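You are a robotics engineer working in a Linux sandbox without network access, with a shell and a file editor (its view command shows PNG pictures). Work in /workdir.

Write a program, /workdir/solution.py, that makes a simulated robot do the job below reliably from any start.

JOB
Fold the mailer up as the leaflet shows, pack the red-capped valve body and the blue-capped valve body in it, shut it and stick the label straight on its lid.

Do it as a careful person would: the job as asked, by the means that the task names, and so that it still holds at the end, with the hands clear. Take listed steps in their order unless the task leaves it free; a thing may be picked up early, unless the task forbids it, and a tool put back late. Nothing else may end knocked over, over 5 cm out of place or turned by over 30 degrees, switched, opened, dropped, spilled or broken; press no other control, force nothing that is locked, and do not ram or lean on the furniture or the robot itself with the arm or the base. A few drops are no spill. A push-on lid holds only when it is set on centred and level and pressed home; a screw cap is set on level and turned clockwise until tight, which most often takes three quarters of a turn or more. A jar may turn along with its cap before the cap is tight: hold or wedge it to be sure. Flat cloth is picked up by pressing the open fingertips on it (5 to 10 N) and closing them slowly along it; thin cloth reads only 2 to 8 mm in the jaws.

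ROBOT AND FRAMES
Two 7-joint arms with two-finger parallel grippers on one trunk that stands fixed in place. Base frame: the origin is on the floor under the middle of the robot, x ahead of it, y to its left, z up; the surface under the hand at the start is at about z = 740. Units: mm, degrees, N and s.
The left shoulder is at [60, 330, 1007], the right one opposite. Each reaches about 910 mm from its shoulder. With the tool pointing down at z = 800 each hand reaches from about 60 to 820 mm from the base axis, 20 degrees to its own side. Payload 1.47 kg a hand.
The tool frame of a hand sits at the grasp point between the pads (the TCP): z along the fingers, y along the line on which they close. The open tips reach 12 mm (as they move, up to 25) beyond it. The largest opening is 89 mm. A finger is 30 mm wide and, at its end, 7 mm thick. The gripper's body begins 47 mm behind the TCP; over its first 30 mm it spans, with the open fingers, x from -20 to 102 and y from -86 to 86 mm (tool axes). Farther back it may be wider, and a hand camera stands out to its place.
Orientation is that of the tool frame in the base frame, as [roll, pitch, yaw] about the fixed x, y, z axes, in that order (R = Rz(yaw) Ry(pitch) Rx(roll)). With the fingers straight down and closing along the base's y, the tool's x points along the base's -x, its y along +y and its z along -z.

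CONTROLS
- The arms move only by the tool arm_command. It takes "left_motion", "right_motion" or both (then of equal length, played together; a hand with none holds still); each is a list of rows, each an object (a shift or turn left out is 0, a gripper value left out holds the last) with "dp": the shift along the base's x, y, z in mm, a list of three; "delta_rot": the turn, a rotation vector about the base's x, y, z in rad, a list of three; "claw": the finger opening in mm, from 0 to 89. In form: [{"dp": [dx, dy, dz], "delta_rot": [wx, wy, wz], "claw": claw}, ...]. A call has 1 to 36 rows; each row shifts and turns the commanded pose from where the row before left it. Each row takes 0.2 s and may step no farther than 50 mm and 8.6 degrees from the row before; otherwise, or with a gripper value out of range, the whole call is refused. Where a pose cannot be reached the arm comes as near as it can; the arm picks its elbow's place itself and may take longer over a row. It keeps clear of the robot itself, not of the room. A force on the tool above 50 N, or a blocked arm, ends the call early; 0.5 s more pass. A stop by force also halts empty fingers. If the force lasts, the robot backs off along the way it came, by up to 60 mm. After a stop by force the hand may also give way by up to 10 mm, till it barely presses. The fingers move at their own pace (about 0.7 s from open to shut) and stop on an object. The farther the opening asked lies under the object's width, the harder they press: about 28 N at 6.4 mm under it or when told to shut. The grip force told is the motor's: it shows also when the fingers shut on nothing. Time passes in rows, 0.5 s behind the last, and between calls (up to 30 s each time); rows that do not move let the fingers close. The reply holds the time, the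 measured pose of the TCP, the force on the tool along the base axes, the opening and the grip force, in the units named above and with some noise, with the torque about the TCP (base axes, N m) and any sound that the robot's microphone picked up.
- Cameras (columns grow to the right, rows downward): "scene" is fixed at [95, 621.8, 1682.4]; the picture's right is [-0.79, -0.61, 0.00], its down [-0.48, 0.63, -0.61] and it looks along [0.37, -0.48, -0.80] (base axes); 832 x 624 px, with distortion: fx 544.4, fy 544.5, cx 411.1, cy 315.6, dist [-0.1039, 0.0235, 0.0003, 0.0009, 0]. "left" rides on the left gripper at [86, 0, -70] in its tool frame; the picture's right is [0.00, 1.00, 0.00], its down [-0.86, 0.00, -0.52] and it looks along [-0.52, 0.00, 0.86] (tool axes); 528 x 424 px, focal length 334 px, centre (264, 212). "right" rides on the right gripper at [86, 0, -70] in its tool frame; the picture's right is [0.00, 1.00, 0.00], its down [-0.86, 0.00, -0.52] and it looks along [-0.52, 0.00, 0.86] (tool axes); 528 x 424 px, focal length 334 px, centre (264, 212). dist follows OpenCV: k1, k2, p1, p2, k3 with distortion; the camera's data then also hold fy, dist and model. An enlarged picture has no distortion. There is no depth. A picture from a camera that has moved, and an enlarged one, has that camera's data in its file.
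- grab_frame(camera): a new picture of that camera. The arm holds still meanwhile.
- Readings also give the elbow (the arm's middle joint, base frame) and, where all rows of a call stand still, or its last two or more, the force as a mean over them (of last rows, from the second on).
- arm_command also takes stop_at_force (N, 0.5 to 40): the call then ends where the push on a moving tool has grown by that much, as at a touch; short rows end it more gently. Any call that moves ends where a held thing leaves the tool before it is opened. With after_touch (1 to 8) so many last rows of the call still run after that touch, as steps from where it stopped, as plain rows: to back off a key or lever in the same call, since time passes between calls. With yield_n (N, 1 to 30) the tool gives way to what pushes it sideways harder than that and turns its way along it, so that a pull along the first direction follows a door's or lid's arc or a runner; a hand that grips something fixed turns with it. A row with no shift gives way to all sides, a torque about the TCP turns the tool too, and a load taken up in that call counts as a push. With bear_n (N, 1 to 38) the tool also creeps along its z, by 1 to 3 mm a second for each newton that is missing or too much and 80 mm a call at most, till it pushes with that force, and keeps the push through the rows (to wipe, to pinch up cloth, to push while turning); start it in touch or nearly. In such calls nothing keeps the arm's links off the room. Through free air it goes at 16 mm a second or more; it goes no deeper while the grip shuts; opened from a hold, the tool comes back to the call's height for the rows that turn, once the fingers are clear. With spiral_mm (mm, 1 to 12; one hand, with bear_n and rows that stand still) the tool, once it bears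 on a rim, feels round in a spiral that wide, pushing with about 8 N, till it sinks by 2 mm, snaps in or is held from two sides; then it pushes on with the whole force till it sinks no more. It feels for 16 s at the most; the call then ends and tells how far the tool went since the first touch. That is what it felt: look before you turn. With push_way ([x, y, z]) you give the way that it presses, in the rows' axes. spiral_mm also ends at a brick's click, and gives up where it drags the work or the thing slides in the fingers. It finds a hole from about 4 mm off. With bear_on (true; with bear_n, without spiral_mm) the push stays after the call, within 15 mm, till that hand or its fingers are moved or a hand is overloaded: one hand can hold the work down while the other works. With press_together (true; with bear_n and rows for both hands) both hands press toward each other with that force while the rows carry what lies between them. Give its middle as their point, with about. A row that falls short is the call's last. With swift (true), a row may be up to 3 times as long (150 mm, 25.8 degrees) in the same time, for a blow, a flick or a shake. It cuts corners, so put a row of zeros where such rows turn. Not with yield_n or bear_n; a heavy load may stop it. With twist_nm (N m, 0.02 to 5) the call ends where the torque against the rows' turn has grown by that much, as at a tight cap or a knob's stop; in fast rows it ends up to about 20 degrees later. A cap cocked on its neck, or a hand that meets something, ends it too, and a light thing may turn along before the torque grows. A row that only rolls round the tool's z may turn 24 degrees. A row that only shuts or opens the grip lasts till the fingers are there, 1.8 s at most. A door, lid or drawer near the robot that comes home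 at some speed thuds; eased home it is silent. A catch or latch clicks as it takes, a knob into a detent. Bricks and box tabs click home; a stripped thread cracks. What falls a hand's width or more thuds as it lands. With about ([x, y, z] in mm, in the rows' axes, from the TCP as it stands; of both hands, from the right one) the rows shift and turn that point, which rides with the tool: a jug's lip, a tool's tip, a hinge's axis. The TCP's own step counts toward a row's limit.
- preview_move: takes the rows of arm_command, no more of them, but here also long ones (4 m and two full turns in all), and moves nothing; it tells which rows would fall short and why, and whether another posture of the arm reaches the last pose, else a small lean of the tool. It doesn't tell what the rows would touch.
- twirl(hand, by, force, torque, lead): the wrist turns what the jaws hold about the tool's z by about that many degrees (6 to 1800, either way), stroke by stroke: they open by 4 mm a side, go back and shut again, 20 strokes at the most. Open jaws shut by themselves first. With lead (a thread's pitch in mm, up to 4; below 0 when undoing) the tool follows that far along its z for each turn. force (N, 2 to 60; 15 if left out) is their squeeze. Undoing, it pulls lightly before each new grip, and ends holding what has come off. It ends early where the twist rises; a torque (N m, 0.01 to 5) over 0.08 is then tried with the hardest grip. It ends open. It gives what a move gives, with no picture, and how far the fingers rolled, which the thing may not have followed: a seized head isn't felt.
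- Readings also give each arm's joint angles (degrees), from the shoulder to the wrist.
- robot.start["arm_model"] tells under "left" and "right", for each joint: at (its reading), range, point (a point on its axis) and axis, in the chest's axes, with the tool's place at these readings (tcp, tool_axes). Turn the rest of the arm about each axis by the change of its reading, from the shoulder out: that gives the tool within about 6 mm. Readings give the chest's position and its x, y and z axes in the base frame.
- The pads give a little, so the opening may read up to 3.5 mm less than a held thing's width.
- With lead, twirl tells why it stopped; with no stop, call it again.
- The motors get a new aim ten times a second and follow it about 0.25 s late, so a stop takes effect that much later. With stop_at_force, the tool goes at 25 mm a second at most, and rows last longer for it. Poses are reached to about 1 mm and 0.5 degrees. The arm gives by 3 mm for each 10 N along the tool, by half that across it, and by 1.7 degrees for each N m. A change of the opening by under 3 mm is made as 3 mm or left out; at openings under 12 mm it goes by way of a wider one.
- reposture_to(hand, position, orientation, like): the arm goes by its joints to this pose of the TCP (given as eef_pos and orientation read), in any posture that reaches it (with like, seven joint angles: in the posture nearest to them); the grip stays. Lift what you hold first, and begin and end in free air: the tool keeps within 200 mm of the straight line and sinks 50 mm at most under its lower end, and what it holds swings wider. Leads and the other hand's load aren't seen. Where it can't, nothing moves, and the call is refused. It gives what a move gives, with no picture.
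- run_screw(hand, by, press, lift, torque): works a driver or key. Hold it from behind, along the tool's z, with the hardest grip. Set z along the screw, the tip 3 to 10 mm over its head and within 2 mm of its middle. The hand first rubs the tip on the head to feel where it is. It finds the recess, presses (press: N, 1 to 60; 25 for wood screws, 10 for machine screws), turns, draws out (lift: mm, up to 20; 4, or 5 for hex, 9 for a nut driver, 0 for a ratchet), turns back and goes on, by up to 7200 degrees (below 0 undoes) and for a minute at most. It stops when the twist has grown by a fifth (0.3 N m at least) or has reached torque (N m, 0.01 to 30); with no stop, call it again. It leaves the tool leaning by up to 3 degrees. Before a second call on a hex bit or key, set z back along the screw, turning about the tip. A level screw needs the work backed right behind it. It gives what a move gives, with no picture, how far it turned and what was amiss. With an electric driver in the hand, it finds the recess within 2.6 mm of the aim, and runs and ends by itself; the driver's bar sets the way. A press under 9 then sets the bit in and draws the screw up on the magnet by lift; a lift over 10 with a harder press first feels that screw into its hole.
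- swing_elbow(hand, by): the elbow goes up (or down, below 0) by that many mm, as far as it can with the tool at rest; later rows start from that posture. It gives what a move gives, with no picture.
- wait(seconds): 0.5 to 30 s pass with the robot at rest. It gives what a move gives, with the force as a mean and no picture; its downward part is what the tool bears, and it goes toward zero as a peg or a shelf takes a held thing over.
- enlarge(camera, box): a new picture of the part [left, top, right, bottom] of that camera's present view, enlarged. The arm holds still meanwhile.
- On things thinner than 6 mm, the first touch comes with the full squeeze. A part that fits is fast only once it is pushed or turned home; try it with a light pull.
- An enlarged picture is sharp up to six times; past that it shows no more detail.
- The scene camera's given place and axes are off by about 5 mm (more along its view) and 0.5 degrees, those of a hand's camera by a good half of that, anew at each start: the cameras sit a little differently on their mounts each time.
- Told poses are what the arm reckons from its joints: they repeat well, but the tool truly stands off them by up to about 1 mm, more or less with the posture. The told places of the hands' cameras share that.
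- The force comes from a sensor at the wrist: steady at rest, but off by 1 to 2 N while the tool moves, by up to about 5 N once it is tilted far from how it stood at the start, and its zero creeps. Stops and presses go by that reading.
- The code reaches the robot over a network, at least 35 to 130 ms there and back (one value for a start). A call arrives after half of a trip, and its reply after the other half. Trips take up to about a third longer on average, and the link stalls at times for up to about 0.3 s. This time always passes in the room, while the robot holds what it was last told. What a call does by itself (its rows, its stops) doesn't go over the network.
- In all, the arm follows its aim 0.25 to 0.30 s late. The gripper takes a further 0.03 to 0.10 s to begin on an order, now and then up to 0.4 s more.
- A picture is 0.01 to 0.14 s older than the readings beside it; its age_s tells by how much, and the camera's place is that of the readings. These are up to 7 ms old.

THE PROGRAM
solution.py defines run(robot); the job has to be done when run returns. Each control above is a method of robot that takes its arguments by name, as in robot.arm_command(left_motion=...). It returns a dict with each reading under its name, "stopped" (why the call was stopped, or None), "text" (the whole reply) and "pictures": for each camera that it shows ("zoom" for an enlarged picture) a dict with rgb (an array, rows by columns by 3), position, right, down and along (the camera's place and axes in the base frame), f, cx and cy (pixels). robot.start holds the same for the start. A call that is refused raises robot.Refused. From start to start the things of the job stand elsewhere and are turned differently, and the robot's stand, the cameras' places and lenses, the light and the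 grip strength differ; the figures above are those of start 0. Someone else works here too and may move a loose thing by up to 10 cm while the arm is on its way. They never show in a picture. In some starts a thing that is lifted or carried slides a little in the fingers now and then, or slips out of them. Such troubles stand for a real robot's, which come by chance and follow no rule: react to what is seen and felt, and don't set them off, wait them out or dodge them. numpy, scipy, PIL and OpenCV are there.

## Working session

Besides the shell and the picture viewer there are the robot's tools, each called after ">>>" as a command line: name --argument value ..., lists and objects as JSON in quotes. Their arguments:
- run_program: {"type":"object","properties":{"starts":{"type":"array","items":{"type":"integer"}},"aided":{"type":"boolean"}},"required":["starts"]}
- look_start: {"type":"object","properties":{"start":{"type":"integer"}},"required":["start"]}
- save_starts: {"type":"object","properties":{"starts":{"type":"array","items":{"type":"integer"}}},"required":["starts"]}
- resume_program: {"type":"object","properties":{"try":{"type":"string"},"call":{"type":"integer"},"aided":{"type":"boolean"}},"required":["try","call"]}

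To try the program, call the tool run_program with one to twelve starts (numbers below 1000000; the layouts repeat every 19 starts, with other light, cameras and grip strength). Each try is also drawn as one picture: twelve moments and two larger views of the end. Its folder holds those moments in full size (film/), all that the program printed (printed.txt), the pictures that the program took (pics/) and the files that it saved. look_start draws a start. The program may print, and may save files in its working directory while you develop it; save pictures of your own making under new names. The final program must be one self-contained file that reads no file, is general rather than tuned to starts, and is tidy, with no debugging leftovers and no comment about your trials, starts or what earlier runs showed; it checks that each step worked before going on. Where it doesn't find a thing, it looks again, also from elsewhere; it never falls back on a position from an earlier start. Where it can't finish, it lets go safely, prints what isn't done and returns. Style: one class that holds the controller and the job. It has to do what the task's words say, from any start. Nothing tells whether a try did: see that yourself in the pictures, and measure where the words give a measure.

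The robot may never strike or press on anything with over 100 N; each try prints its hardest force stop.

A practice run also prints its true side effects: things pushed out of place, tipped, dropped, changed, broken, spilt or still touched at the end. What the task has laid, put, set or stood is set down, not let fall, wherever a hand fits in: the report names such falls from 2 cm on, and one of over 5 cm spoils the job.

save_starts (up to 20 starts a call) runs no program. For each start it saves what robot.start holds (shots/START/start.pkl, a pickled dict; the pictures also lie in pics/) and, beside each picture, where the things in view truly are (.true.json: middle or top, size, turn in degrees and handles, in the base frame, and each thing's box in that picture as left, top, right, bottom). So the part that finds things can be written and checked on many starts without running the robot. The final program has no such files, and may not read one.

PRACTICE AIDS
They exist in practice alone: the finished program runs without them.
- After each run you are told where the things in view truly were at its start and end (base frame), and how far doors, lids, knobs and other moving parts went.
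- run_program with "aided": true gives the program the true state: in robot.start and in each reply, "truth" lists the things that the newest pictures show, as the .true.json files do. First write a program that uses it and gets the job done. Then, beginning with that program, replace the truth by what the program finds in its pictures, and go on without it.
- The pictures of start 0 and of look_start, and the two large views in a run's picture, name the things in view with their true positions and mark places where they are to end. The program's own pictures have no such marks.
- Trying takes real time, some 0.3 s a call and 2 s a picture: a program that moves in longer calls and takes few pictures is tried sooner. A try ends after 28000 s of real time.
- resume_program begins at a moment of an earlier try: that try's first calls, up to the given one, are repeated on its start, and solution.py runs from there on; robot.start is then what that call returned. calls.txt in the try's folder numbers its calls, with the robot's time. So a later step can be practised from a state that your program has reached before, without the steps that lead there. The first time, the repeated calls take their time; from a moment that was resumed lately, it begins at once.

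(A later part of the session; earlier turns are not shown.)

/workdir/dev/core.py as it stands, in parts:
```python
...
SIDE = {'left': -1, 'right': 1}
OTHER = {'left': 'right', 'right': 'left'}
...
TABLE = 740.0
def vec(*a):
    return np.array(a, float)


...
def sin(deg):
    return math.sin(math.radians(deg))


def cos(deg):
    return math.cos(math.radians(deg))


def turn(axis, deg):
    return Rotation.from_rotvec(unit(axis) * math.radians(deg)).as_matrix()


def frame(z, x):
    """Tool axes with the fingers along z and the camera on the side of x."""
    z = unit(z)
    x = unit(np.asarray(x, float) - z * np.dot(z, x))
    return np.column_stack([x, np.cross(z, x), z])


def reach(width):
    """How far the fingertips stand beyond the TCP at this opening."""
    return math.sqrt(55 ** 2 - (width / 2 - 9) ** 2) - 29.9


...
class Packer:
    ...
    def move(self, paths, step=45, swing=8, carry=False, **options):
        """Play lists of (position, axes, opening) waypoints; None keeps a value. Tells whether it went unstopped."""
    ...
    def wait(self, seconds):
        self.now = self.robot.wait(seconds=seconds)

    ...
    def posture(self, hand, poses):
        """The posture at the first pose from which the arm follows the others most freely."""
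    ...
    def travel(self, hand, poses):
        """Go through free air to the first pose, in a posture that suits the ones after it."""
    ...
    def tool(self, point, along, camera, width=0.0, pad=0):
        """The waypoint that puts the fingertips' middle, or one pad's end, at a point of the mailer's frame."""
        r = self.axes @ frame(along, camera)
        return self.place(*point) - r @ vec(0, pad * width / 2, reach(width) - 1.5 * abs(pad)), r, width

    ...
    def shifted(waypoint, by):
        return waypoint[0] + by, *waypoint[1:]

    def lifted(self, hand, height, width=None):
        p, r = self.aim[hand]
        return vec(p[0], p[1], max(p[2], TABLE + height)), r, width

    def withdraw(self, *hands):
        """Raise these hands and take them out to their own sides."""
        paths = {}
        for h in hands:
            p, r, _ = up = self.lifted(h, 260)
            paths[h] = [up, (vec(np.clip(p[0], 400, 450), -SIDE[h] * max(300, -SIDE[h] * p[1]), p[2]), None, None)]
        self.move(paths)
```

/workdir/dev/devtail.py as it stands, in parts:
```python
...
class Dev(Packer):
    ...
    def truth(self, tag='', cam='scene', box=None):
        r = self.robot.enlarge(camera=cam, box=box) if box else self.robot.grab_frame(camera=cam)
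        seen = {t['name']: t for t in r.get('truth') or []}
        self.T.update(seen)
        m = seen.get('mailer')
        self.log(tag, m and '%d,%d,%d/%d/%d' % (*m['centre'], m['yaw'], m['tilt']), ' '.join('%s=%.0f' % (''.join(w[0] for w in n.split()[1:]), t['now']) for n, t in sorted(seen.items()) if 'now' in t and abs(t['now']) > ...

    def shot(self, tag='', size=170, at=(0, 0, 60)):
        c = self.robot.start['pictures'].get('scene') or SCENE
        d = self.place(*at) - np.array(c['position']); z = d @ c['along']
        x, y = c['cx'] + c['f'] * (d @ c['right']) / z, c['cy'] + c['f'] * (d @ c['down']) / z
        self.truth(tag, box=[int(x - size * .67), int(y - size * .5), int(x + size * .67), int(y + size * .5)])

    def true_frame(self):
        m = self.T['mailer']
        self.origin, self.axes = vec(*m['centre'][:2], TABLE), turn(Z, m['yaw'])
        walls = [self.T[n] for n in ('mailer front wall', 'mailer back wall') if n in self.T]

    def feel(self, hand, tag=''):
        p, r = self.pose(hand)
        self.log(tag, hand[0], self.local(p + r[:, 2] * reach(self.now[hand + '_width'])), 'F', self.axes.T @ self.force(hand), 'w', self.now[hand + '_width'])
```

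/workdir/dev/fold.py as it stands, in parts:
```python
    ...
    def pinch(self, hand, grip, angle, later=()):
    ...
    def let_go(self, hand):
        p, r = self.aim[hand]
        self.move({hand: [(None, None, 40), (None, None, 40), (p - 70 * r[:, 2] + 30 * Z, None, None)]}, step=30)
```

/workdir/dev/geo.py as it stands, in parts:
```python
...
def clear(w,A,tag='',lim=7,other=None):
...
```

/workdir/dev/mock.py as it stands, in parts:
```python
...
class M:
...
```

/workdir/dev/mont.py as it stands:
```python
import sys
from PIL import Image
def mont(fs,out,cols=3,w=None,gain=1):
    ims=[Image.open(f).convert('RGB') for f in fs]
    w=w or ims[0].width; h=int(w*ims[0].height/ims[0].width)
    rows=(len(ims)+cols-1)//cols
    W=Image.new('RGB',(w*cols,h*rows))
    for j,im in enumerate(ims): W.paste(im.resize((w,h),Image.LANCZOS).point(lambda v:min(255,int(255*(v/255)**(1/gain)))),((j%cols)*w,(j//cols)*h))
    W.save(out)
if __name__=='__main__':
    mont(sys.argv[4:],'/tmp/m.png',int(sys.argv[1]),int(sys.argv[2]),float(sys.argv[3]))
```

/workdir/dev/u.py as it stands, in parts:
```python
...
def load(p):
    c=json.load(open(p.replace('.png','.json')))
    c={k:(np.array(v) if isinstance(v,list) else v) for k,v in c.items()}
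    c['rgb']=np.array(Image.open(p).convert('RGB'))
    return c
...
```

>>> resume_program --try "041_start0" --call 158 --aided true

```text
start 0: the program ran to its end; ended at 314 s after 64 calls; force stops 0; side effects: none; picture: runs/042_start0/film.png
truly, at the start (base frame, mm): mailer middle [433.0, -18.0, 741.0], turned -91.0 degrees; red-capped valve body middle [501.0, 235.0, 767.0], turned 120.0 degrees; mailer inside top [437.0, -18.0, 743.0], turned -91.0 degrees; blue-capped valve body middle [385.0, 436.0, 767.0], turned 178.0 degrees; label middle [450.0, -371.0, 815.0], turned -93.0 degrees; mailer left inner wall middle [438.0, 209.0, 741.0], turned to -0.0 degrees (shut 90.0, open 0.0); mailer left wall top middle [437.0, 169.0, 741.0], turned to -0.0 degrees (shut 90.0, open 0.0); mailer right outer wall middle [429.0, -164.0, 741.0], turned to -0.0 degrees (shut 90.0, open 0.0); mailer left outer wall middle [436.0, 128.0, 741.0], turned to -0.0 degrees (shut 90.0, open 0.0); mailer right back ear middle [512.0, -145.0, 741.0], turned to 0.0 degrees (shut 90.0, open 0.0); mailer right wall top middle [428.0, -204.0, 741.0], turned to 0.0 degrees (shut 90.0, open 0.0); mailer left front ear middle [353.0, 110.0, 741.0], turned to -0.0 degrees (shut 90.0, open 0.0); mailer right front ear middle [347.0, -141.0, 741.0], turned to -0.0 degrees (shut 90.0, open 0.0); mailer right inner wall middle [427.0, -244.0, 741.0], turned to 0.0 degrees (shut 90.0, open 0.0); mailer left back ear middle [518.0, 106.0, 741.0], turned to 0.0 degrees (shut 90.0, open 0.0); mailer back wall middle [517.0, -20.0, 741.0], turned to -0.0 degrees (shut 90.0, open 0.0)
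truly, at the end (base frame, mm): mailer middle [434.0, -22.0, 741.0], turned -92.0 degrees; red-capped valve body middle [525.0, 300.0, 767.0], turned 151.0 degrees; mailer inside top [438.0, -22.0, 743.0], turned -92.0 degrees; blue-capped valve body middle [385.0, 436.0, 767.0], turned 178.0 degrees; label middle [463.0, -366.0, 815.0], turned -100.0 degrees; mailer right lid wing middle [522.0, -149.0, 850.0], turned to 0.5 degrees (shut 90.0, open 0.0); mailer right wall top middle [430.0, -127.0, 818.0], turned to 74.2 degrees (shut 90.0, open 0.0); label feeder middle [510.0, -374.0, 777.0], turned -99.0 degrees; mailer right outer wall middle [430.0, -130.0, 779.0], turned to 89.4 degrees (shut 90.0, open 0.0); mailer right back ear middle [472.0, -128.0, 782.0], turned to 89.1 degrees (shut 90.0, open 0.0); mailer right inner wall middle [430.0, -119.0, 782.0], turned to 98.3 degrees (shut 90.0, open 0.0); mailer right front ear middle [403.0, -126.0, 778.0], turned to 89.3 degrees (shut 90.0, open 0.0); mailer left wall top middle [438.0, 83.0, 817.0], turned to 80.7 degrees (shut 90.0, open 0.0); mailer left outer wall middle [438.0, 87.0, 779.0], turned to 89.7 degrees (shut 90.0, open 0.0); mailer left front ear middle [411.0, 84.0, 778.0], turned to 89.4 degrees (shut 90.0, open 0.0); mailer tuck flap middle [560.0, -26.0, 923.0], turned to -0.9 degrees (shut 90.0, open 0.0)
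truly, parts that move: mailer left inner wall turns from 90 (shut) to 0 (open) degrees: -0 at the start, -0.3 to 99.1 on the way, 98.7 at the end; mailer left wall top turns from 90 (shut) to 0 (open) degrees: -0 at the start, -0.4 to 100.5 on the way, 80.7 at the end; mailer right outer wall turns from 90 (shut) to 0 (open) degrees: -0 at the start, -0 to 90.3 on the way, 89.4 at the end; mailer left outer wall turns from 90 (shut) to 0 (open) degrees: -0 at the start, -0 to 90.3 on the way, 89.7 at the end; mailer right back ear turns from 90 (shut) to 0 (open) degrees: 0 at the start, -1.3 to 133.1 on the way, 89.1 at the end; mailer right wall top turns from 90 (shut) to 0 (open) degrees: 0 at the start, 0 to 100.1 on the way, 74.2 at the end; mailer left front ear turns from 90 (shut) to 0 (open) degrees: -0 at the start, -0.8 to 145.7 on the way, 89.4 at the end; mailer right front ear turns from 90 (shut) to 0 (open) degrees: -0 at the start, -1.1 to 149.3 on the way, 89.3 at the end
-25 low=90 lwt=81 rbe=76 rfe=86 row=18
262 434,-22,741/-92/0 lfe=89 llw=-25 low=90 lwt=81 rbe=76 rfe=86 row=18
262 travel left 20 [33.4 -13.7 -0.3 142.6 17.3 42.9 -71.1]
270 pinch l [-72.1 -48.7 54.2] F [-0.2 -0.6 -0.2] w 2.9
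270 travel right 24 [9. -13.2 -33.5 136.1 35.3 76.5 -125.9]
277 r [172.4 -11.6 184.5] F [0.1 -0.4 0. ] w 0.0
277 l [-116.8 -48.6 64.5] F [-0.2 -1.6 0. ] w 3.3
277 under 435,6,814/-92/42 bw=67 fw=88 lbe=89 lfe=89 liw=99 llw=-25 low=90 lwt=81 row=18
281 r [194.4 -11.5 81.1] F [0.8 -0.2 -0.1] w 0.0
281 down 434,-21,742/-92/1 fw=88 lbe=89 lfe=89 liw=99 low=90 lwt=81 rbe=76 rfe=86 riw=4 row=48 rwt=4
283 r [109.7 -11.3 100.1] F [2. -0.5 0.1] w 0.0
283 curl 435,-21,742/-92/0 fw=88 lbe=89 lfe=89 liw=99 low=90 lwt=81 rbe=90 rfe=90 riw=8 row=90 rwt=10
285 r [67.4 -10.3 63.3] F [-3.7 -1.3 10.5] w 0.0
285 curl 435,-21,741/-92/0 fw=88 lbe=89 lfe=89 liw=99 low=90 lwt=81 rbe=89 rfe=91 riw=37 row=89 rwt=99
290 sprung 434,-22,742/-92/0 bw=67 fw=88 lbe=89 lfe=89 liw=99 llw=-24 low=90 lwt=81 l=-2 riw=18 rwt=55
290 travel right -287 [21.8 -17.4 -11.3 140.8 0.7 55.4 -167.4]
297 r [106.6 -1.4 77.2] F [0.4 -0.4 0.3] w 80.3
297 over 434,-22,742/-92/0 fw=88 lfe=89 liw=99 low=90 lwt=81 rbe=78 rfe=87 riw=23 row=66 rwt=75
297 [108.9, -14.6, -89.0, 147.1, 18.8, 25.5, -175.8]
299 r [82.3 -1.7 70.8] F [0.4 -0.3 0.3] w 64.5
299 over 434,-21,742/-92/0 fw=88 lbe=89 lfe=89 liw=99 low=90 lwt=81 rbe=88 rfe=89 riw=21 row=87 rwt=69
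299 [119.9, -14.0, -96.2, 145.4, 14.4, 24.3, -168.3]
300 r [83.9 -1.3 43.5] F [-0.7 0.2 0.1] w 53.7
300 over 434,-21,742/-92/0 fw=88 lbe=89 lfe=89 liw=99 low=90 lwt=81 rbe=89 rfe=89 riw=29 row=88 rwt=96
300 [152.5, -13.7, -124.0, 138.7, -13.3, 31.8, -139.3]
302 r [89.8 -2.2 32.7] F [-1. -0.4 0.8] w 41.1
302 squeeze 434,-21,741/-92/0 fw=88 lbe=89 lfe=89 liw=99 low=90 lwt=81 rbe=90 rfe=90 riw=43 row=90 rwt=100
302 r [96.8 -2.2 31.5] F [-1.2 -0.4 0.7] w 27.3
302 squeeze 434,-22,742/-92/0 fw=88 lbe=89 lfe=89 liw=99 low=90 lwt=81 rbe=90 rfe=90 riw=58 row=90 rwt=100
304 r [101.6 -1.7 31.3] F [-1.8 -1.1 3.8] w 20.9
304 squeeze 434,-23,741/-92/0 fw=88 lbe=89 lfe=89 liw=99 low=90 lwt=81 rbe=89 rfe=89 riw=77 row=89 rwt=89
305 r [104.8 -1.5 32.7] F [-2.7 -0.6 4.9] w 15.2
305 squeeze 434,-24,741/-92/0 fw=88 lbe=89 lfe=89 liw=99 low=90 lwt=81 rbe=89 rfe=89 riw=99 row=89 rwt=74
307 rolled 434,-22,742/-92/0 fw=88 lbe=89 lfe=89 liw=99 low=90 lwt=81 rfe=89 riw=99 row=89 rwt=74
314 434,-22,741/-92/0 lfe=89 llw=-24 low=90 lwt=81 rbe=89 rfe=89 riw=98 row=89 rwt=74
```

```bash
cd /workdir && dev/p 150 | cut -c1-170; cd runs/042_start0;  ls pics | grep png | tail -22 | tr '\n' ' '; python3 ../../dev/mont.py 3 560 1.2 $(ls pics/*right.png | tail -3) $(ls pics/*left.png | tail -4 | head -2) $(ls pics/*zoom.png | tail -1)
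```

```text
235 434,-22,742/-92/0 bw=67 fw=88 liw=18 lwt=56 l=-2 rbe=76 rfe=86 row=18
235 travel left -250 [23.3 -11.9 -7.2 135.9 2.9 55. -167.4]
245 l [-105.7 -2.5 76.9] F [0. -0.2 0.1] w 80.1
245 over 434,-22,742/-92/0 fw=88 lbe=79 lfe=87 liw=21 llw=-25 low=69 lwt=75 rbe=76 rfe=86 row=18
245 [121.1, -36.9, -99.2, 140.8, -29.1, 28.3, -139.3]
246 l [-83.1 -2.3 70.5] F [-0.9 -0. 0. ] w 64.0
246 over 434,-22,742/-92/0 bw=67 fw=88 lbe=88 lfe=89 liw=21 llw=-25 low=86 lwt=70 rbe=76 rfe=86 row=18
246 [127.9, -34.9, -102.0, 138.8, -29.1, 28.0, -135.7]
247 l [-84.3 -1.9 42.9] F [0.4 -0.3 0.7] w 55.2
247 over 434,-22,742/-92/0 bw=67 fw=88 lbe=89 lfe=89 liw=28 llw=-25 low=88 lwt=97 rbe=76 rfe=86 row=18
247 [150.0, -27.0, -116.4, 131.4, -33.0, 37.8, -125.0]
249 l [-90.3 -2.3 33.2] F [0.9 0. 2.1] w 42.5
249 squeeze 434,-22,742/-92/0 bw=67 fw=88 lbe=90 lfe=90 liw=42 llw=-25 low=90 lwt=100 rbe=76 rfe=86 row=18
250 l [-96.8 -2.1 30.8] F [0.9 -0.3 0.8] w 26.8
250 squeeze 434,-21,742/-92/0 bw=67 fw=88 lbe=90 lfe=90 liw=58 llw=-25 low=90 lwt=100 rbe=76 rfe=86 row=18
251 l [-101.2 -2.2 31.5] F [3.6 -0.4 1.5] w 21.6
251 squeeze 434,-20,742/-92/0 bw=67 fw=88 lbe=89 lfe=89 liw=73 llw=-25 low=89 lwt=92 rbe=76 rfe=86 row=18
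252 l [-104.6 -1.9 32.5] F [4.8 -0.9 4.6] w 15.2
252 squeeze 434,-20,742/-92/0 bw=67 fw=88 lbe=89 lfe=89 liw=99 llw=-25 low=89 lwt=74 rbe=76 rfe=86 row=18
254 heard: click
254 rolled 434,-22,742/-92/0 fw=88 lbe=89 lfe=89 liw=99 llw=-25 low=90 lwt=81 rbe=76 rfe=86 row=18
262 434,-22,741/-92/0 lfe=89 llw=-25 low=90 lwt=81 rbe=76 rfe=86 row=18
262 434,-22,741/-92/0 lfe=89 llw=-25 low=90 lwt=81 rbe=76 rfe=86 row=18
262 travel left 20 [33.4 -13.7 -0.3 142.6 17.3 42.9 -71.1]
270 pinch l [-72.1 -48.7 54.2] F [-0.2 -0.6 -0.2] w 2.9
270 travel right 24 [9. -13.2 -33.5 136.1 35.3 76.5 -125.9]
277 r [172.4 -11.6 184.5] F [0.1 -0.4 0. ] w 0.0
277 l [-116.8 -48.6 64.5] F [-0.2 -1.6 0. ] w 3.3
277 under 435,6,814/-92/42 bw=67 fw=88 lbe=89 lfe=89 liw=99 llw=-25 low=90 lwt=81 row=18
281 r [194.4 -11.5 81.1] F [0.8 -0.2 -0.1] w 0.0
281 down 434,-21,742/-92/1 fw=88 lbe=89 lfe=89 liw=99 low=90 lwt=81 rbe=76 rf
199_left.png 202_left.png 204_left.png 206_left.png 208_left.png 210_left.png 214_scene.png 215_right.png 225_zoom.png 227_zoom.png 229_zoom.png 231_zoom.png 235_left.png 239_right.png 241_right.png 243_right.png 245_right.png 247_right.png 249_right.png 251_right.png 254_right.png 258_zoom.png 
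```

View /tmp/m.png

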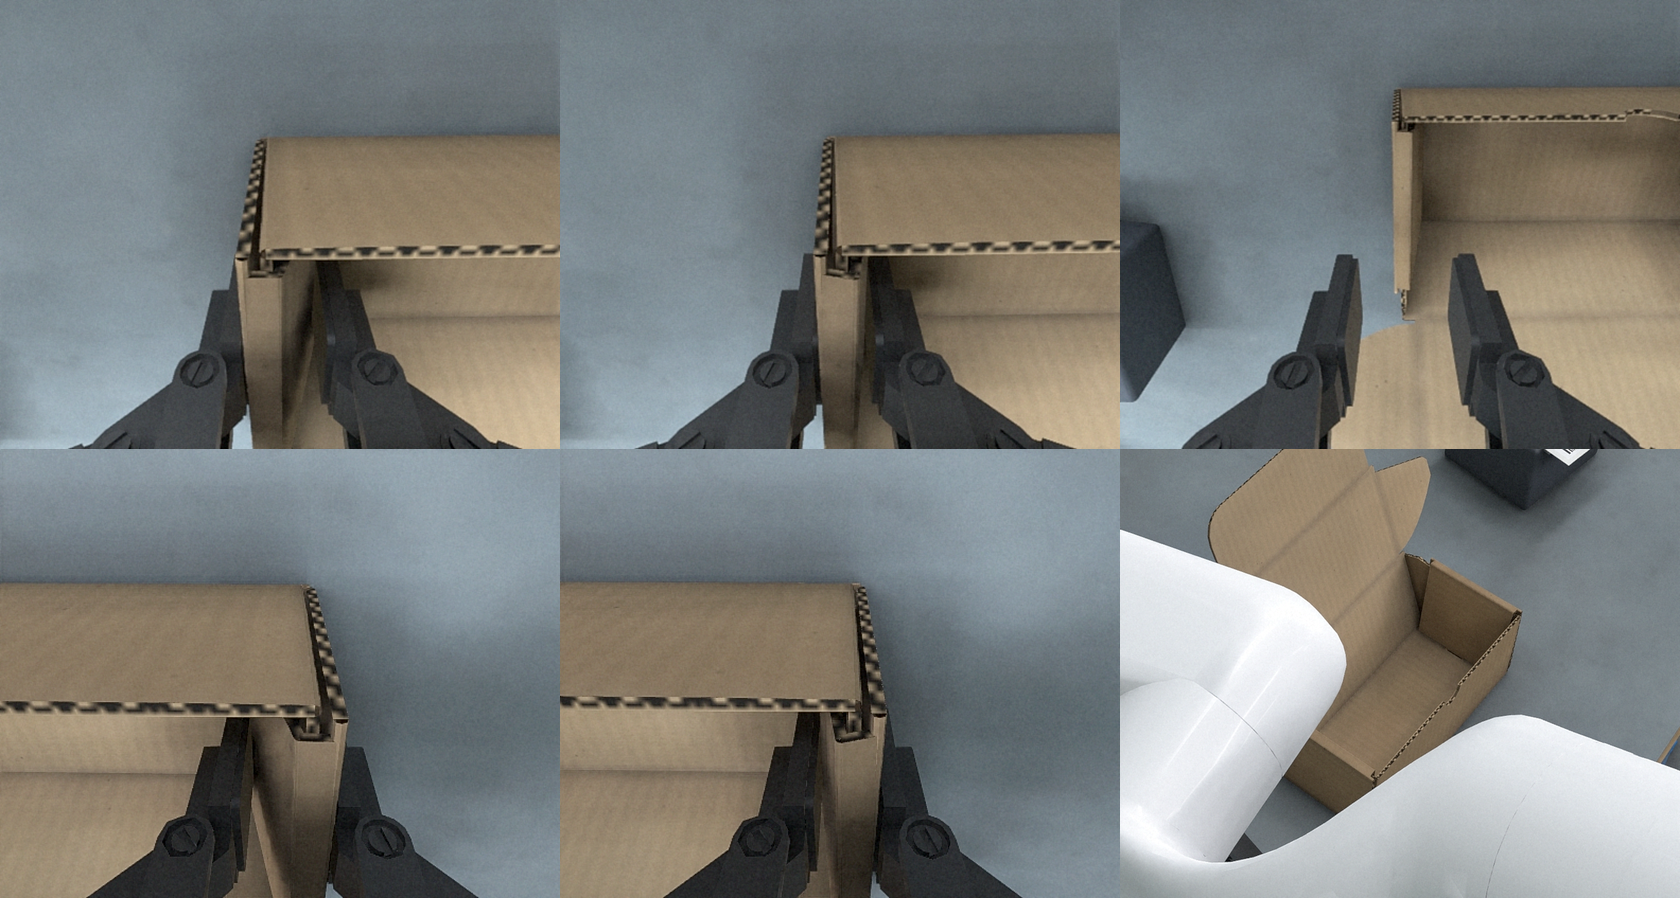

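```bash
cd /workdir && cat dev/mock.py; python3 - <<'E'
import json
for s in range(19):
    T={}
    import glob
    for f in glob.glob(f'shots/{s}/pics/*.true.json'):
        for t in json.load(open(f))['things']: T[t['name']]=t
    if s==0: print(list(T))
    print(s,' '.join('%s(%d,%d/%d)'%(n.split()[0][:4]+n.split()[-1][:1],*t['centre'][:2],t['yaw']) for n,t in sorted(T.items()) if not n.startswith('mailer ')))
E
```

```text
"""kinematic stand-in to catch slips in the code before a real try"""
import sys,pickle,json,glob,numpy as np,runpy
from scipy.spatial.transform import Rotation as Rot
class Refused(Exception): pass
class M:
    Refused=Refused
    def __init__(s,n):
        s.start=pickle.load(open(f'/workdir/shots/{n}/start.pkl','rb')); s.r=dict(s.start); s.T={}
        for f in glob.glob(f'/workdir/shots/{n}/pics/*.true.json'):
            for t in json.load(open(f))['things']: s.T[t['name']]=t
        s.r['text']=''; s.r['truth']=list(s.T.values())
    def rep(s,dt): s.r=dict(s.r); s.r['t']+=dt; return s.r
    def arm_command(s,**k):
        s.r=dict(s.r)
        for h in('left','right'):
            rows=k.get(h+'_motion',[]); assert len(rows)<=36
            for row in rows:
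                n=len(rows)
                assert np.linalg.norm(row['dp'])<=50 and np.linalg.norm(row['delta_rot'])<=np.radians(8.6),row
                s.r[h+'_eef_pos']=(np.array(s.r[h+'_eef_pos'])+row['dp']).tolist()
                s.r[h+'_orientation']=(Rot.from_rotvec(row['delta_rot'])*Rot.from_euler('xyz',s.r[h+'_orientation'],degrees=True)).as_euler('xyz',degrees=True).tolist()
                if 'claw' in row: assert 0<=row['claw']<=89; s.r[h+'_width']=max(row['claw'],2.9)
        json.dumps(k)
        s.r["stopped"]="as was asked" if "stop_at_force" in k else None
        return s.rep(.5+.2*n)
    def reposture_to(s,hand,position,orientation,like=None):
        s.r=dict(s.r); s.r[hand+'_eef_pos']=position; s.r[hand+'_orientation']=orientation
        if like: s.r[hand+'_joint angles']=like
        return s.rep(3)
    def wait(s,seconds): return s.rep(seconds)
    def grab_frame(s,camera): return s.r
    def enlarge(s,camera,box): r=dict(s.r); r['pictures']={'zoom':s.start['pictures'][camera]}; return r
if __name__=='__main__':
    g=runpy.run_path('/workdir/solution.py')
    for n in sys.argv[1:] or [0]: g['run'](M(int(n)))
['mailer', 'red-capped valve body', 'mailer inside', 'blue-capped valve body', 'label', 'mailer left inner wall', 'mailer left wall top', 'mailer right outer wall', 'mailer left outer wall', 'mailer right back ear', 'mailer right wall top', 'mailer left front ear', 'mailer right front ear', 'mailer right inner wall', 'mailer left back ear', 'mailer back wall']
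0 blueb(385,436/178) label(450,-371/-93) mailm(433,-18/-91) red-b(501,235/120)
1 blueb(667,352/175) label(636,-392/-66) mailm(512,-7/-84) red-b(693,255/63)
2 blueb(427,250/-104) label(440,-474/-66) labef(483,-454/-66) mailm(375,-112/-126) red-b(325,251/-172)
3 blueb(402,527/-66) label(441,-243/-108) labef(487,-257/-108) leafl(695,448/-94) mailm(357,75/-110) red-b(298,304/-41)
4 blueb(525,424/106) label(468,-425/-55) mailm(360,-16/-103) red-b(320,342/66)
5 blueb(387,412/19) label(602,-321/-58) mailm(356,68/-89) red-b(571,237/-21)
6 blueb(430,261/-84) label(610,-397/-52) mailm(494,-72/-98) red-b(647,319/-168)
7 blueb(596,313/-9) label(658,-431/-102) mailm(497,-48/-102) red-b(671,189/8)
8 blueb(555,371/-166) label(487,-457/-119) mailm(550,-41/-106) red-b(695,268/90)
9 blueb(427,321/149) label(463,-449/-80) mailm(523,-67/-65) red-b(387,430/-37)
10 blueb(579,443/-90) label(641,-265/-73) mailm(394,180/-95) red-b(640,285/-14)
11 blueb(550,362/-97) label(486,-442/-115) mailm(482,-99/-107) red-b(360,103/153)
12 blueb(417,263/13) label(435,-315/-74) labef(481,-302/-74) mailm(552,5/-50) red-b(660,279/125)
13 blueb(398,478/72) label(328,-341/-68) mailm(360,-38/-115) red-b(324,338/155)
14 blueb(594,139/-16) label(601,-363/-101) mailm(355,-22/-95) red-b(683,243/95)
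15 blueb(555,299/30) label(525,-447/-53) mailm(418,-15/-107) red-b(354,327/-128)
16 blueb(519,336/-143) label(340,-405/-113) leafl(772,394/-88) mailm(519,94/173) red-b(316,402/-33)
17 blueb(360,231/-44) label(357,-398/-69) labef(402,-381/-69) mailm(456,-32/-99) red-b(529,365/-135)
18 blueb(645,328/-21) label(651,-379/-72) mailm(368,-31/-89) red-b(390,453/-5)
```

```bash
cd /workdir && cat > dev/lid.py <<'E'

    def seat_tab(self, hand):
        s = SIDE[hand]

        def straddle(z, width):
            return self.tool((104.3 * s, -2, z), -Z, -Y, width)

        self.travel(hand, [straddle(130, 40), straddle(20, 40)])
        self.heard = ''
        self.move({hand: [straddle(20, 40)]}, step=25)
        self.move({hand: [straddle(20, 10)] * 2 + [straddle(20, 0)] * 2})
        self.feel(hand); self.truth('squeeze', hand)
        self.move({hand: [straddle(25, 0), straddle(20, 0)]}, step=3)
        self.feel(hand); self.truth('lifted', hand)
        self.move({hand: [(None, None, None)] * 4}, bear_n=12)
        self.feel(hand); self.truth('pushed', hand)
        self.move({hand: [straddle(20, 32)] * 2 + [straddle(130, 32)]}, step=25)
        self.truth('rolled', hand)

    def pack(self, name, u):
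        def plan():
            t = self.T[name]
            across = turn(Z, t['yaw'])[:, 1]
            cap = vec(*t['centre'][:2], TABLE + 32 + reach(30)) + 11.5 * across
            return [((cap, frame(-Z, k * across), 64), self.tool((u, 4 - 11.5 * k, 35.2), -Z, -Y, 30)) for k in (1, -1)]
        k = max((0, 1), key=lambda k: self.posture('left', [plan()[k][0]])[0])
        self.travel('left', [self.shifted(plan()[k][0], 110 * Z), plan()[k][0]])
        self.truth('valve', 'left')
        take, put = plan()[k]
        self.move({'left': [self.shifted(take, 60 * Z), take]}, step=25)
        self.move({'left': (None, None, 0)})
        self.feel('left', 'valve')
        put = put[0], put[1], None
        self.move({'left': self.lifted('left', 190)}, step=30, carry=True)
        self.travel('left', [self.shifted(put, 120 * Z), put])
        self.move({'left': self.shifted(put, 8 * Z)}, step=25, carry=True)
        self.move({'left': self.shifted(put, -5 * Z)}, step=2, stop_at_force=2, carry=True)
        self.feel('left', 'put')
        self.move({'left': [(None, None, 44)] * 2 + [self.lifted('left', 190)]}, step=30)

    def hold_corner(self, hand):
        s = SIDE[hand]

        def grip(angle, width=0):
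            tilt = turn(X, 90 - angle)
            return self.tool(vec(48 * s, -46.6, 1.4) + tilt @ (53 * Z), tilt @ vec(-s * sin(42), 0, -cos(42)), s * X, width)
        self.pinch(hand, grip, 88)
        return grip

    def tuck(self, hand, lean=68):
        s = SIDE[hand]
        crease = vec(25 * s, 46.6 + 162.9 * cos(lean), 1.4 + 162.9 * sin(lean))

        def grip(angle, width=0, rise=0):
            along = vec(0, cos(lean + angle), sin(lean + angle))
            return self.tool(crease + 20 * along + rise * Z, -along * cos(25) - s * sin(25) * X, -s * X, width)

        def straddle(v, z, width):
            return self.tool((0, v, z), -Z, -s * X, width)

        arc = [grip(a, 0, min(a / 8, 4)) for a in range(0, 101, 10)]
        over = grip(0, 80)
        away = self.shifted(over, -70 * over[1][:, 2])
        self.travel(hand, [away, over, arc[5], arc[-1]])
        self.move({hand: [over, grip(0, 25), grip(0), grip(0)]}, step=25)
        self.feel(hand, 'pinch')
        for part in arc[1:4], arc[4:8], arc[8:]:
            self.move({hand: part}, step=14, swing=5, carry=True)
            self.feel(hand); self.feel(OTHER[hand]); self.truth('tuck')
        self.wait(4)
        back = grip(60, 30)
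        self.move({hand: arc[-2:5:-1] + [back, back, self.shifted(back, -70 * back[1][:, 2])]}, step=22)
        self.truth('sprung')
        path = [straddle(*p) for p in ((122, 250, 80), (122, 208, 80), (70, 202, 80), (26, 186, 80), (22, 152, 75), (18, 124, 58), (35, 124, 28), (46, 124, 6))]
        self.travel(hand, [path[0], path[-1]])
        for part in path[1:4], path[4:5], path[5:6], path[6:7], path[7:]:
            self.move({hand: part + part[-1:]}, step=14)
            self.feel(hand); self.truth('fold')
        self.wait(4)
        self.move({hand: [straddle(35, 124, 50), straddle(35, 124, 80), straddle(50, 160, 89), straddle(70, 240, 89)]}, step=20)
        self.truth('tuck done')

    def wing(self, hand, shut=22):
        s = SIDE[hand]

        def at(u, v, width, yaw, z=121):
            along = vec(-s * cos(yaw) * cos(12), -sin(yaw) * cos(12), -sin(12))
            return self.tool((u * s, v, z), along, Z, width, -s)

        reach_in = [at(215, 130, 60, 25, 130), at(146, 125, 60, 25, 116)]
        push = [at(146, 45, 60, 25), at(140, 21, 60, 25), at(125, 6, 58, 25), at(108, -1, 56, 25), at(90, -1, 54, 18), at(56, 2, 50, 0)]
        self.travel(hand, [self.shifted(reach_in[0], 60 * Z), reach_in[1], push[2], push[-1]])
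        for part in reach_in + push[:1], push[1:3], push[3:5], push[5:]:
            self.move({hand: part}, step=14)
            self.feel(hand); self.feel(OTHER[hand]); self.truth('wing')
        self.move({hand: [at(56, 50 - w, w, 0) for w in (40, 30, shut, shut)]})
        self.wait(4)
        self.feel(hand); self.truth('squeezed')
        self.move({hand: [at(56, 0, 60, 0), at(56, -10, 89, 0), at(190, -10, 89, 0), at(200, -10, 89, 0, 200)]}, step=20)
        self.truth('wing done')
E
cat > dev/e3.py <<'E'


def run(robot):
  try:
    b = Dev(robot); b.truth(); b.true_frame()
    b.seat_tab('right'); b.withdraw('right'); b.truth(); b.true_frame()
    b.pack('red-capped valve body', 43); b.pack('blue-capped valve body', -43); b.withdraw('left'); b.shot(); b.true_frame()
    b.hold_corner('right'); b.tuck('left'); b.wing('left'); b.withdraw('left'); b.let_go('right'); b.withdraw('right'); b.shot(); b.true_frame()
    b.hold_corner('left'); b.wing('right'); b.withdraw('right'); b.let_go('left'); b.withdraw('left'); b.shot()
  except (Trouble, robot.Refused) as e: print('TROUBLE', e)
E
dev/mk core.py fold.py lid.py devtail.py const.py e3.py; python3 dev/mock.py 0 | grep -E "travel|TROU|Err"
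cat > /tmp/t.py <<'E'
import runpy,numpy as np,mock,geo
from geo import clear
G=runpy.run_path('/workdir/solution.py'); globals().update({k:v for k,v in G.items() if k[0]!='_'})
b=Dev(mock.M(0)); b.origin,b.axes=vec(0,0,0),np.eye(3)
T=dict(fw=88,fe=90,be=90,ow=90,top=85,iw=95)
s=1
hold=b.tool(vec(48*s,-46.6,54.4),vec(-s*sin(42),0,-cos(42)),s*X,3)
for A in dict(bw=67),dict(bw=90,lid=10,tuck=90),dict(bw=90,lid=25,tuck=100,wing=95): clear(hold,{**T,**A},'hold',8)
s=-1
def at(u, v, width, yaw, z=121):
    along = vec(-s * cos(yaw) * cos(12), -sin(yaw) * cos(12), -sin(12))
    return b.tool((u * s, v, z), along, Z, width, -s)
for w,A in ((at(146,125,60,25,116),dict(bw=67)),(at(146,45,60,25),dict(bw=90)),(at(125,6,58,25),dict(bw=90,wing=52)),(at(108,-1,56,25),dict(bw=90,wing=75)),(at(90,-1,54,18),dict(bw=90,wing=98)),(at(56,2,50,0),dict(bw=90,wing=135)),(at(56,28,22,0),dict(bw=90,wing=160))):
    clear(w,{**T,'tuck':103,**A},str(A),8,hold)
lean=68; crease = vec(25 * s, 46.6 + 162.9 * cos(lean), 1.4 + 162.9 * sin(lean))
for a in 0,50,100:
    along = vec(0, cos(lean + a), sin(lean + a)); clear(b.tool(crease + 20 * along, -along * cos(25) - s * sin(25) * X, -s * X, 3),{**T,'bw':68,'tuck':a},a,8,hold)
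clear(b.tool((0,18,124),-Z,X,58),{**T,'bw':90,'tuck':130},'str',8,hold)
E
dev/g /tmp/t.py
```

```text
0 travel right 25 [31.3 -3.2 -1.9 133.4 -0.1 49.8 -149.5]
13 travel left 25 [16.2 -0.9 -3. 128.4 -0.1 52.5 -136.8]
20 travel left 25 [43.2 14.8 4.2 106.3 -1.2 59. -133.1]
29 travel left 24 [13.1 -24.2 -28.4 148.2 -13.9 54.1 -96.9]
36 travel left 24 [37.4 4.2 2.4 120. -0.2 55.8 -141.1]
47 travel right 22 [18.6 -17.6 -4.1 154.5 59.5 46.1 60.4]
53 travel left 14 [15.5 34. 2.5 70.8 28.8 88.9 -72.3]
71 travel left 25 [36.3 26.9 -1.4 74.6 0.7 78.5 -56.1]
89 travel left 13 [-14.6 53.3 8.3 67.9 54.4 109.6 -129. ]
113 travel left 22 [23.3 -14. -2.9 151.4 62.1 43.9 61.3]
120 travel right 13 [-18.6 51.7 7.6 70.4 53.2 111.1 -131. ]
hold fw(pad+:0 pad-:2 fing+:3)
hold fw(pad+:0 pad-:2 fing+:3) tuck(blk:7)
hold fw(pad+:0 pad-:2 fing+:3) lid(body:7) tuck(body:0 knuck-:3) Rwing(fing-:0 knuck-:0 body:0)
{'bw': 67} hands(pad+:248)
{'bw': 90} Lwing(pad+:0 fing+:0) hands(pad+:207)
{'bw': 90, 'wing': 52} Lwing(pad+:0 fing+:0) hands(pad+:175)
{'bw': 90, 'wing': 75} lid(pad-:0) Lwing(pad+:0 fing+:4 pad-:8) hands(pad+:158)
{'bw': 90, 'wing': 98} lid(pad-:1) Lwing(pad+:0 fing+:7) hands(pad+:141)
{'bw': 90, 'wing': 135} lid(pad-:4) tuck(pad+:8) Lwing(pad+:0 pad-:4) hands(pad+:109)
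{'bw': 90, 'wing': 160} lid(pad-:2 fing-:7 knuck-:7) Lwing(pad+:1 pad-:2 fing-:7) hands(pad+:119)
0 tuck(pad+:0 pad-:0 fing+:5) hands(pad+:154)
50 tuck(pad+:0 pad-:0 fing+:5) hands(cam:123)
100 tuck(pad+:0 pad-:0 fing+:5) hands(cam:53)
str lid(pad-:0 fing-:4 knuck-:6) tuck(pad-:0 fing-:5 pad+:5) hands(cam:35)
```

>>> resume_program --try "042_start0" --call 258 --aided true

```text
refused: call: 1 to 222 in that try
```

```bash
cd /workdir && tail -3 runs/042_start0/calls.txt
```

```text
220 311.4 s arm_command
221 313.5 s arm_command
222 313.6 s enlarge
```

>>> resume_program --try "042_start0" --call 222 --aided true

```text
start 0: the program ran to its end; ended at 483 s after 109 calls; force stops 0; side effects: none; picture: runs/043_start0/film.png
truly, at the start (base frame, mm): mailer middle [433.0, -18.0, 741.0], turned -91.0 degrees; red-capped valve body middle [501.0, 235.0, 767.0], turned 120.0 degrees; mailer inside top [437.0, -18.0, 743.0], turned -91.0 degrees; blue-capped valve body middle [385.0, 436.0, 767.0], turned 178.0 degrees; label middle [450.0, -371.0, 815.0], turned -93.0 degrees; mailer left inner wall middle [438.0, 209.0, 741.0], turned to -0.0 degrees (shut 90.0, open 0.0); mailer left wall top middle [437.0, 169.0, 741.0], turned to -0.0 degrees (shut 90.0, open 0.0); mailer right outer wall middle [429.0, -164.0, 741.0], turned to -0.0 degrees (shut 90.0, open 0.0); mailer left outer wall middle [436.0, 128.0, 741.0], turned to -0.0 degrees (shut 90.0, open 0.0); mailer right back ear middle [512.0, -145.0, 741.0], turned to 0.0 degrees (shut 90.0, open 0.0); mailer right wall top middle [428.0, -204.0, 741.0], turned to 0.0 degrees (shut 90.0, open 0.0); mailer left front ear middle [353.0, 110.0, 741.0], turned to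 -0.0 degrees (shut 90.0, open 0.0); mailer right front ear middle [347.0, -141.0, 741.0], turned to -0.0 degrees (shut 90.0, open 0.0); mailer right inner wall middle [427.0, -244.0, 741.0], turned to 0.0 degrees (shut 90.0, open 0.0); mailer left back ear middle [518.0, 106.0, 741.0], turned to 0.0 degrees (shut 90.0, open 0.0); mailer back wall middle [517.0, -20.0, 741.0], turned to -0.0 degrees (shut 90.0, open 0.0)
truly, at the end (base frame, mm): mailer middle [436.0, -29.0, 741.0], turned -93.0 degrees; red-capped valve body middle [526.0, 304.0, 767.0], turned 151.0 degrees; blue-capped valve body middle [441.0, 14.0, 770.0], turned 88.0 degrees; label middle [463.0, -366.0, 815.0], turned -100.0 degrees; mailer right lid wing middle [452.0, -133.0, 859.0], turned to 77.0 degrees (shut 90.0, open 0.0); label feeder middle [510.0, -374.0, 777.0], turned -99.0 degrees; mailer right wall top middle [431.0, -134.0, 817.0], turned to 82.7 degrees (shut 90.0, open 0.0); mailer right outer wall middle [431.0, -137.0, 779.0], turned to 89.7 degrees (shut 90.0, open 0.0); mailer right inner wall middle [431.0, -130.0, 781.0], turned to 96.7 degrees (shut 90.0, open 0.0); mailer left lid wing middle [460.0, 68.0, 859.0], turned to 89.3 degrees (shut 90.0, open 0.0); mailer right front ear middle [405.0, -132.0, 778.0], turned to 89.4 degrees (shut 90.0, open 0.0); mailer tuck flap middle [448.0, -29.0, 898.0], turned to 101.8 degrees (shut 90.0, open 0.0); mailer left wall top middle [440.0, 76.0, 816.0], turned to 93.2 degrees (shut 90.0, open 0.0); mailer lid middle [482.0, -31.0, 861.0], turned to 2.5 degrees (shut 90.0, open 0.0); mailer left outer wall middle [441.0, 80.0, 779.0], turned to 89.6 degrees (shut 90.0, open 0.0); mailer left inner wall middle [440.0,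 73.0, 780.0], turned to 86.2 degrees (shut 90.0, open 0.0)
truly, parts that move: mailer left inner wall turns from 90 (shut) to 0 (open) degrees: -0 at the start, -0 to 99.1 on the way, 86.2 at the end; mailer left wall top turns from 90 (shut) to 0 (open) degrees: -0 at the start, -0 to 100.2 on the way, 93.2 at the end; mailer right outer wall turns from 90 (shut) to 0 (open) degrees: -0 at the start, -0 to 90.3 on the way, 89.7 at the end; mailer left outer wall turns from 90 (shut) to 0 (open) degrees: -0 at the start, -0 to 90.3 on the way, 89.6 at the end; mailer right back ear turns from 90 (shut) to 0 (open) degrees: 0 at the start, 0 to 90 on the way, 89.4 at the end; mailer right wall top turns from 90 (shut) to 0 (open) degrees: 0 at the start, 0 to 82.7 on the way, 82.7 at the end; mailer left front ear turns from 90 (shut) to 0 (open) degrees: -0 at the start, -0 to 89.4 on the way, 89.4 at the end; mailer right front ear turns from 90 (shut) to 0 (open) degrees: -0 at the start, -0 to 91.4 on the way, 89.4 at the end
98 row=90 rwt=81 tf=102
416 travel left 11 [-13.9 55.5 8.8 64.2 54.2 110.5 -127.6]
424 l [-135. 71.6 119.9] F [-4. -0.8 -0.1] w 60.5
424 r [49.8 -48.2 54.5] F [3.6 -1.7 1.7] w 3.3
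424 wing 435,-23,742/-93/1 bw=91 fw=90 llw=7 l=2 rbe=89 rfe=89 riw=98 row=90 rwt=81 tf=102
425 l [-112.1 32.2 120.4] F [-1.5 0. 0.2] w 56.8
425 r [48.4 -48.7 54.5] F [2.2 -1.8 0.8] w 2.9
425 wing 434,-21,743/-92/2 bw=91 fw=90 lfe=89 low=90 rbe=89 rfe=89 riw=98 row=90 rwt=81 tf=102
427 l [-80.6 24.6 120.3] F [-1.8 -0.7 0.8] w 53.9
427 r [48.4 -48.2 54.6] F [1.8 -0.7 0.5] w 3.3
427 wing 434,-21,742/-92/0 fw=89 lfe=89 llw=105 low=90 l=2 rbe=89 rfe=89 riw=98 row=90 rwt=81 tf=102
428 l [-54.3 27.3 121. ] F [-1.6 -1.8 -1.1] w 50.4
428 r [48.4 -48.3 54.6] F [1.3 -0.2 0. ] w 3.3
428 wing 434,-21,741/-92/0 bw=91 fw=89 lfe=89 low=90 rbe=89 rfe=89 riw=98 row=90 rwt=81 tf=102
434 l [-54.8 38.8 120.7] F [-1.1 -1.9 -1. ] w 20.5
434 squeezed 434,-20,741/-92/0 bw=90 fw=89 lfe=89 low=90 l=-2 rbe=89 rfe=89 riw=98 row=90 rwt=82 tf=102
438 wing done 435,-21,741/-92/0 bw=89 fw=88 llw=74 l=-1 rbe=89 rfe=89 riw=98 row=90 rwt=82 tf=102
444 435,-21,741/-92/0 llw=74 low=90 lwt=83 rbe=89 rfe=89 riw=98 row=90 rwt=82 tf=102
444 travel left 22 [13. -12.7 6.8 149.8 63.3 46.6 59.7]
453 pinch l [-48.1 -49. 54.6] F [-0.7 -0.9 -0.1] w 3.3
453 travel right 14 [-19.2 50.7 7.3 72. 53.3 110.6 -131.5]
463 r [132.3 72.2 121. ] F [1.2 -0.1 1.5] w 59.6
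463 l [-48.1 -49.2 54.5] F [-0.7 -1.7 0.3] w 3.3
463 wing 433,-29,742/-92/0 bw=90 fw=89 lfe=89 liw=85 llw=99 low=90 lwt=94 rbe=89 rlw=6 rwt=82 tf=102
464 r [112. 31.8 120.2] F [2.6 0.3 0.3] w 56.8
464 l [-48.2 -49.6 54.7] F [-1.9 -4. 2.3] w 2.9
464 wing 433,-29,743/-93/2 fw=91 lfe=89 liw=85 llw=102 low=90 lwt=94 rbe=89 riw=97 rlw=60 row=90 rwt=82
466 r [80.2 24.7 120.9] F [2.1 -1.5 0.9] w 53.9
466 l [-48.4 -48.5 54.7] F [-1.9 -1.3 2.1] w 3.3
466 wing 434,-28,741/-92/0 fw=89 lfe=89 liw=85 llw=100 low=90 lwt=94 l=5 rbe=89 riw=97 rlw=116 rwt=82
467 r [54. 26.9 120.3] F [1.2 -1.6 0.2] w 50.4
467 l [-48.4 -48.4 54.7] F [-1.5 -1. 2.4] w 3.3
467 wing 434,-28,741/-92/0 fw=89 lfe=89 liw=85 llw=99 low=90 lwt=94 l=4 riw=97 rlw=145 rwt=82 tf=102
473 r [54.2 39.1 120.9] F [1.5 -1.7 0.3] w 22.0
473 squeezed 434,-29,741/-92/0 fw=89 lfe=89 liw=86 llw=98 low=90 lwt=94 l=2 rbe=89 rlw=164 rwt=82 tf=102
477 wing done 435,-29,742/-92/0 bw=89 fw=88 lfe=89 liw=86 llw=98 low=90 lwt=93 l=2 rlw=77 rwt=83 tf=102
482 436,-29,741/-93/0 llw=89 lwt=93 l=2 rbe=89 rfe=89 riw=97 rlw=77 row=90 rwt=83 tf=102
```

```bash
cd /workdir && dev/p 150 | sed -E 's/ (lfe|rfe|lbe|rbe|low|row)=(89|90)//g' | grep -v travel; cd runs/043_start0; python3 ../../dev/mont.py 3 560 1.2 $(ls pics/*zoom.png | tail -3) $(ls pics/*left.png | tail -2) film/11*
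```

```text
314 434,-22,741/-92/0 llw=-24 lwt=81 riw=98 rwt=74
327 r [104.4 -2.3 19.7] F [0.4 0. -0.1] w 9.2
327 squeeze 434,-21,742/-92/0 bw=67 fw=88 liw=99 l=-2 riw=110 rwt=70
328 r [104.1 -1.7 19.4] F [0.2 -0.1 -0.6] w 9.2
328 lifted 435,-20,742/-92/0 bw=67 fw=88 liw=99 l=-2 riw=110 rwt=71
330 r [103.9 -0.9 18.7] F [1.9 -3.4 10.4] w 9.2
330 pushed 435,-20,741/-92/0 bw=67 fw=88 liw=99 l=-2 riw=105 rwt=76
332 rolled 435,-21,741/-92/0 bw=67 fw=88 lwt=81 l=-2 riw=103 rwt=76 tf=-1
334 435,-21,741/-92/0 llw=-24 lwt=81 riw=103 rwt=76
336 valve 435,-21,741/-92/0 liw=99 lwt=81 riw=103 rwt=76
340 valve l [-313.8 73.8 32.2] F [0.7 -0.1 0. ] w 0.0
346 put l [43. -7.6 30.4] F [0.2 0. 0. ] w 0.0
351 valve 435,-21,741/-92/0 fw=88 lwt=81 l=-2 riw=103 rwt=76 tf=-1
354 valve l [-443.4 -66. 31.9] F [0.5 -0.7 0.2] w 30.8
361 put l [-43.1 -7.8 34.8] F [0.1 -0.1 -2.1] w 30.8
365 435,-21,741/-92/0 lwt=81 riw=102 rwt=77 tf=-1
376 pinch r [47.8 -48.3 54.5] F [0. -0.8 1.5] w 3.3
382 pinch l [-25. 115.1 170.9] F [-1.5 0. 1.1] w 3.3
384 l [-24.3 103.2 175.1] F [-0.6 -3.4 -2.4] w 3.3
384 r [48. -47.5 54.8] F [0.6 1.7 0.4] w 3.3
384 tuck 437,-21,742/-92/1 bw=67 fw=88 llw=-24 l=4 riw=101 rwt=78 tf=26
387 l [-24.8 92.6 169.6] F [-2. -2.7 -3.3] w 3.3
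387 r [48.1 -47.7 54.7] F [0.6 2.1 0.7] w 3.3
387 tuck 436,-21,742/-92/1 bw=66 fw=89 llw=-24 lwt=81 l=4 riw=101 rwt=79 tf=66
388 l [-25.2 87.7 160.6] F [-2.7 -2.9 -3.4] w 3.3
388 r [48. -47.8 54.7] F [-0.1 1.6 0.4] w 3.3
388 tuck 436,-21,742/-92/1 bw=66 fw=88 llw=-24 l=4 riw=100 rwt=79 tf=96
397 sprung 435,-21,741/-92/0 bw=68 fw=88 llw=-24 riw=100 rwt=79 tf=55
403 l [-0.3 25.7 186.4] F [0.7 -0.1 1.2] w 80.1
403 fold 435,-21,741/-92/0 bw=89 fw=88 llw=-24 l=5 riw=100 rwt=79 tf=68
405 l [0. 21.6 152.5] F [-0.4 -0.5 2.8] w 75.2
405 fold 435,-21,741/-92/0 bw=89 fw=88 llw=-24 l=6 riw=100 rwt=79 tf=99
406 l [0.4 17.2 128.5] F [-3.2 -3.7 9.4] w 60.1
406 fold 435,-21,741/-92/0 bw=89 fw=89 lwt=81 l=6 riw=100 rwt=79 tf=122
408 heard: click
408 l [0.1 34. 124.2] F [0.6 -2.2 2.4] w 27.3
408 fold 435,-21,741/-92/0 bw=90 fw=88 llw=-24 l=1 riw=99 rwt=80 tf=149
409 l [-0.4 45.5 122.9] F [0.3 -2.6 0.2] w 8.8
409 fold 435,-21,742/-92/0 bw=89 fw=88 llw=-24 riw=99 rwt=81 tf=172
416 tuck done 435,-21,741/-92/0 bw=89 fw=88 riw=98 rwt=81 tf=102
424 l [-135. 71.6 119.9] F [-4. -0.8 -0.1] w 60.5
424 r [49.8 -48.2 54.5] F [3.6 -1.7 1.7] w 3.3
424 wing 435,-23,742/-93/1 bw=91 fw=90 llw=7 l=2 riw=98 rwt=81 tf=102
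425 l [-112.1 32.2 120.4] F [-1.5 0. 0.2] w 56.8
425 r [48.4 -48.7 54.5] F [2.2 -1.8 0.8] w 2.9
425 wing 434,-21,743/-92/2 bw=91 fw=90 riw=98 rwt=81 tf=102
427 l [-80.6 24.6 120.3] F [-1.8 -0.7 0.8] w 53.9
427 r [48.4 -48.2 54.6] F [1.8 -0.7 0.5] w 3.3
427 wing 434,-21,742/-92/0 fw=89 l
```

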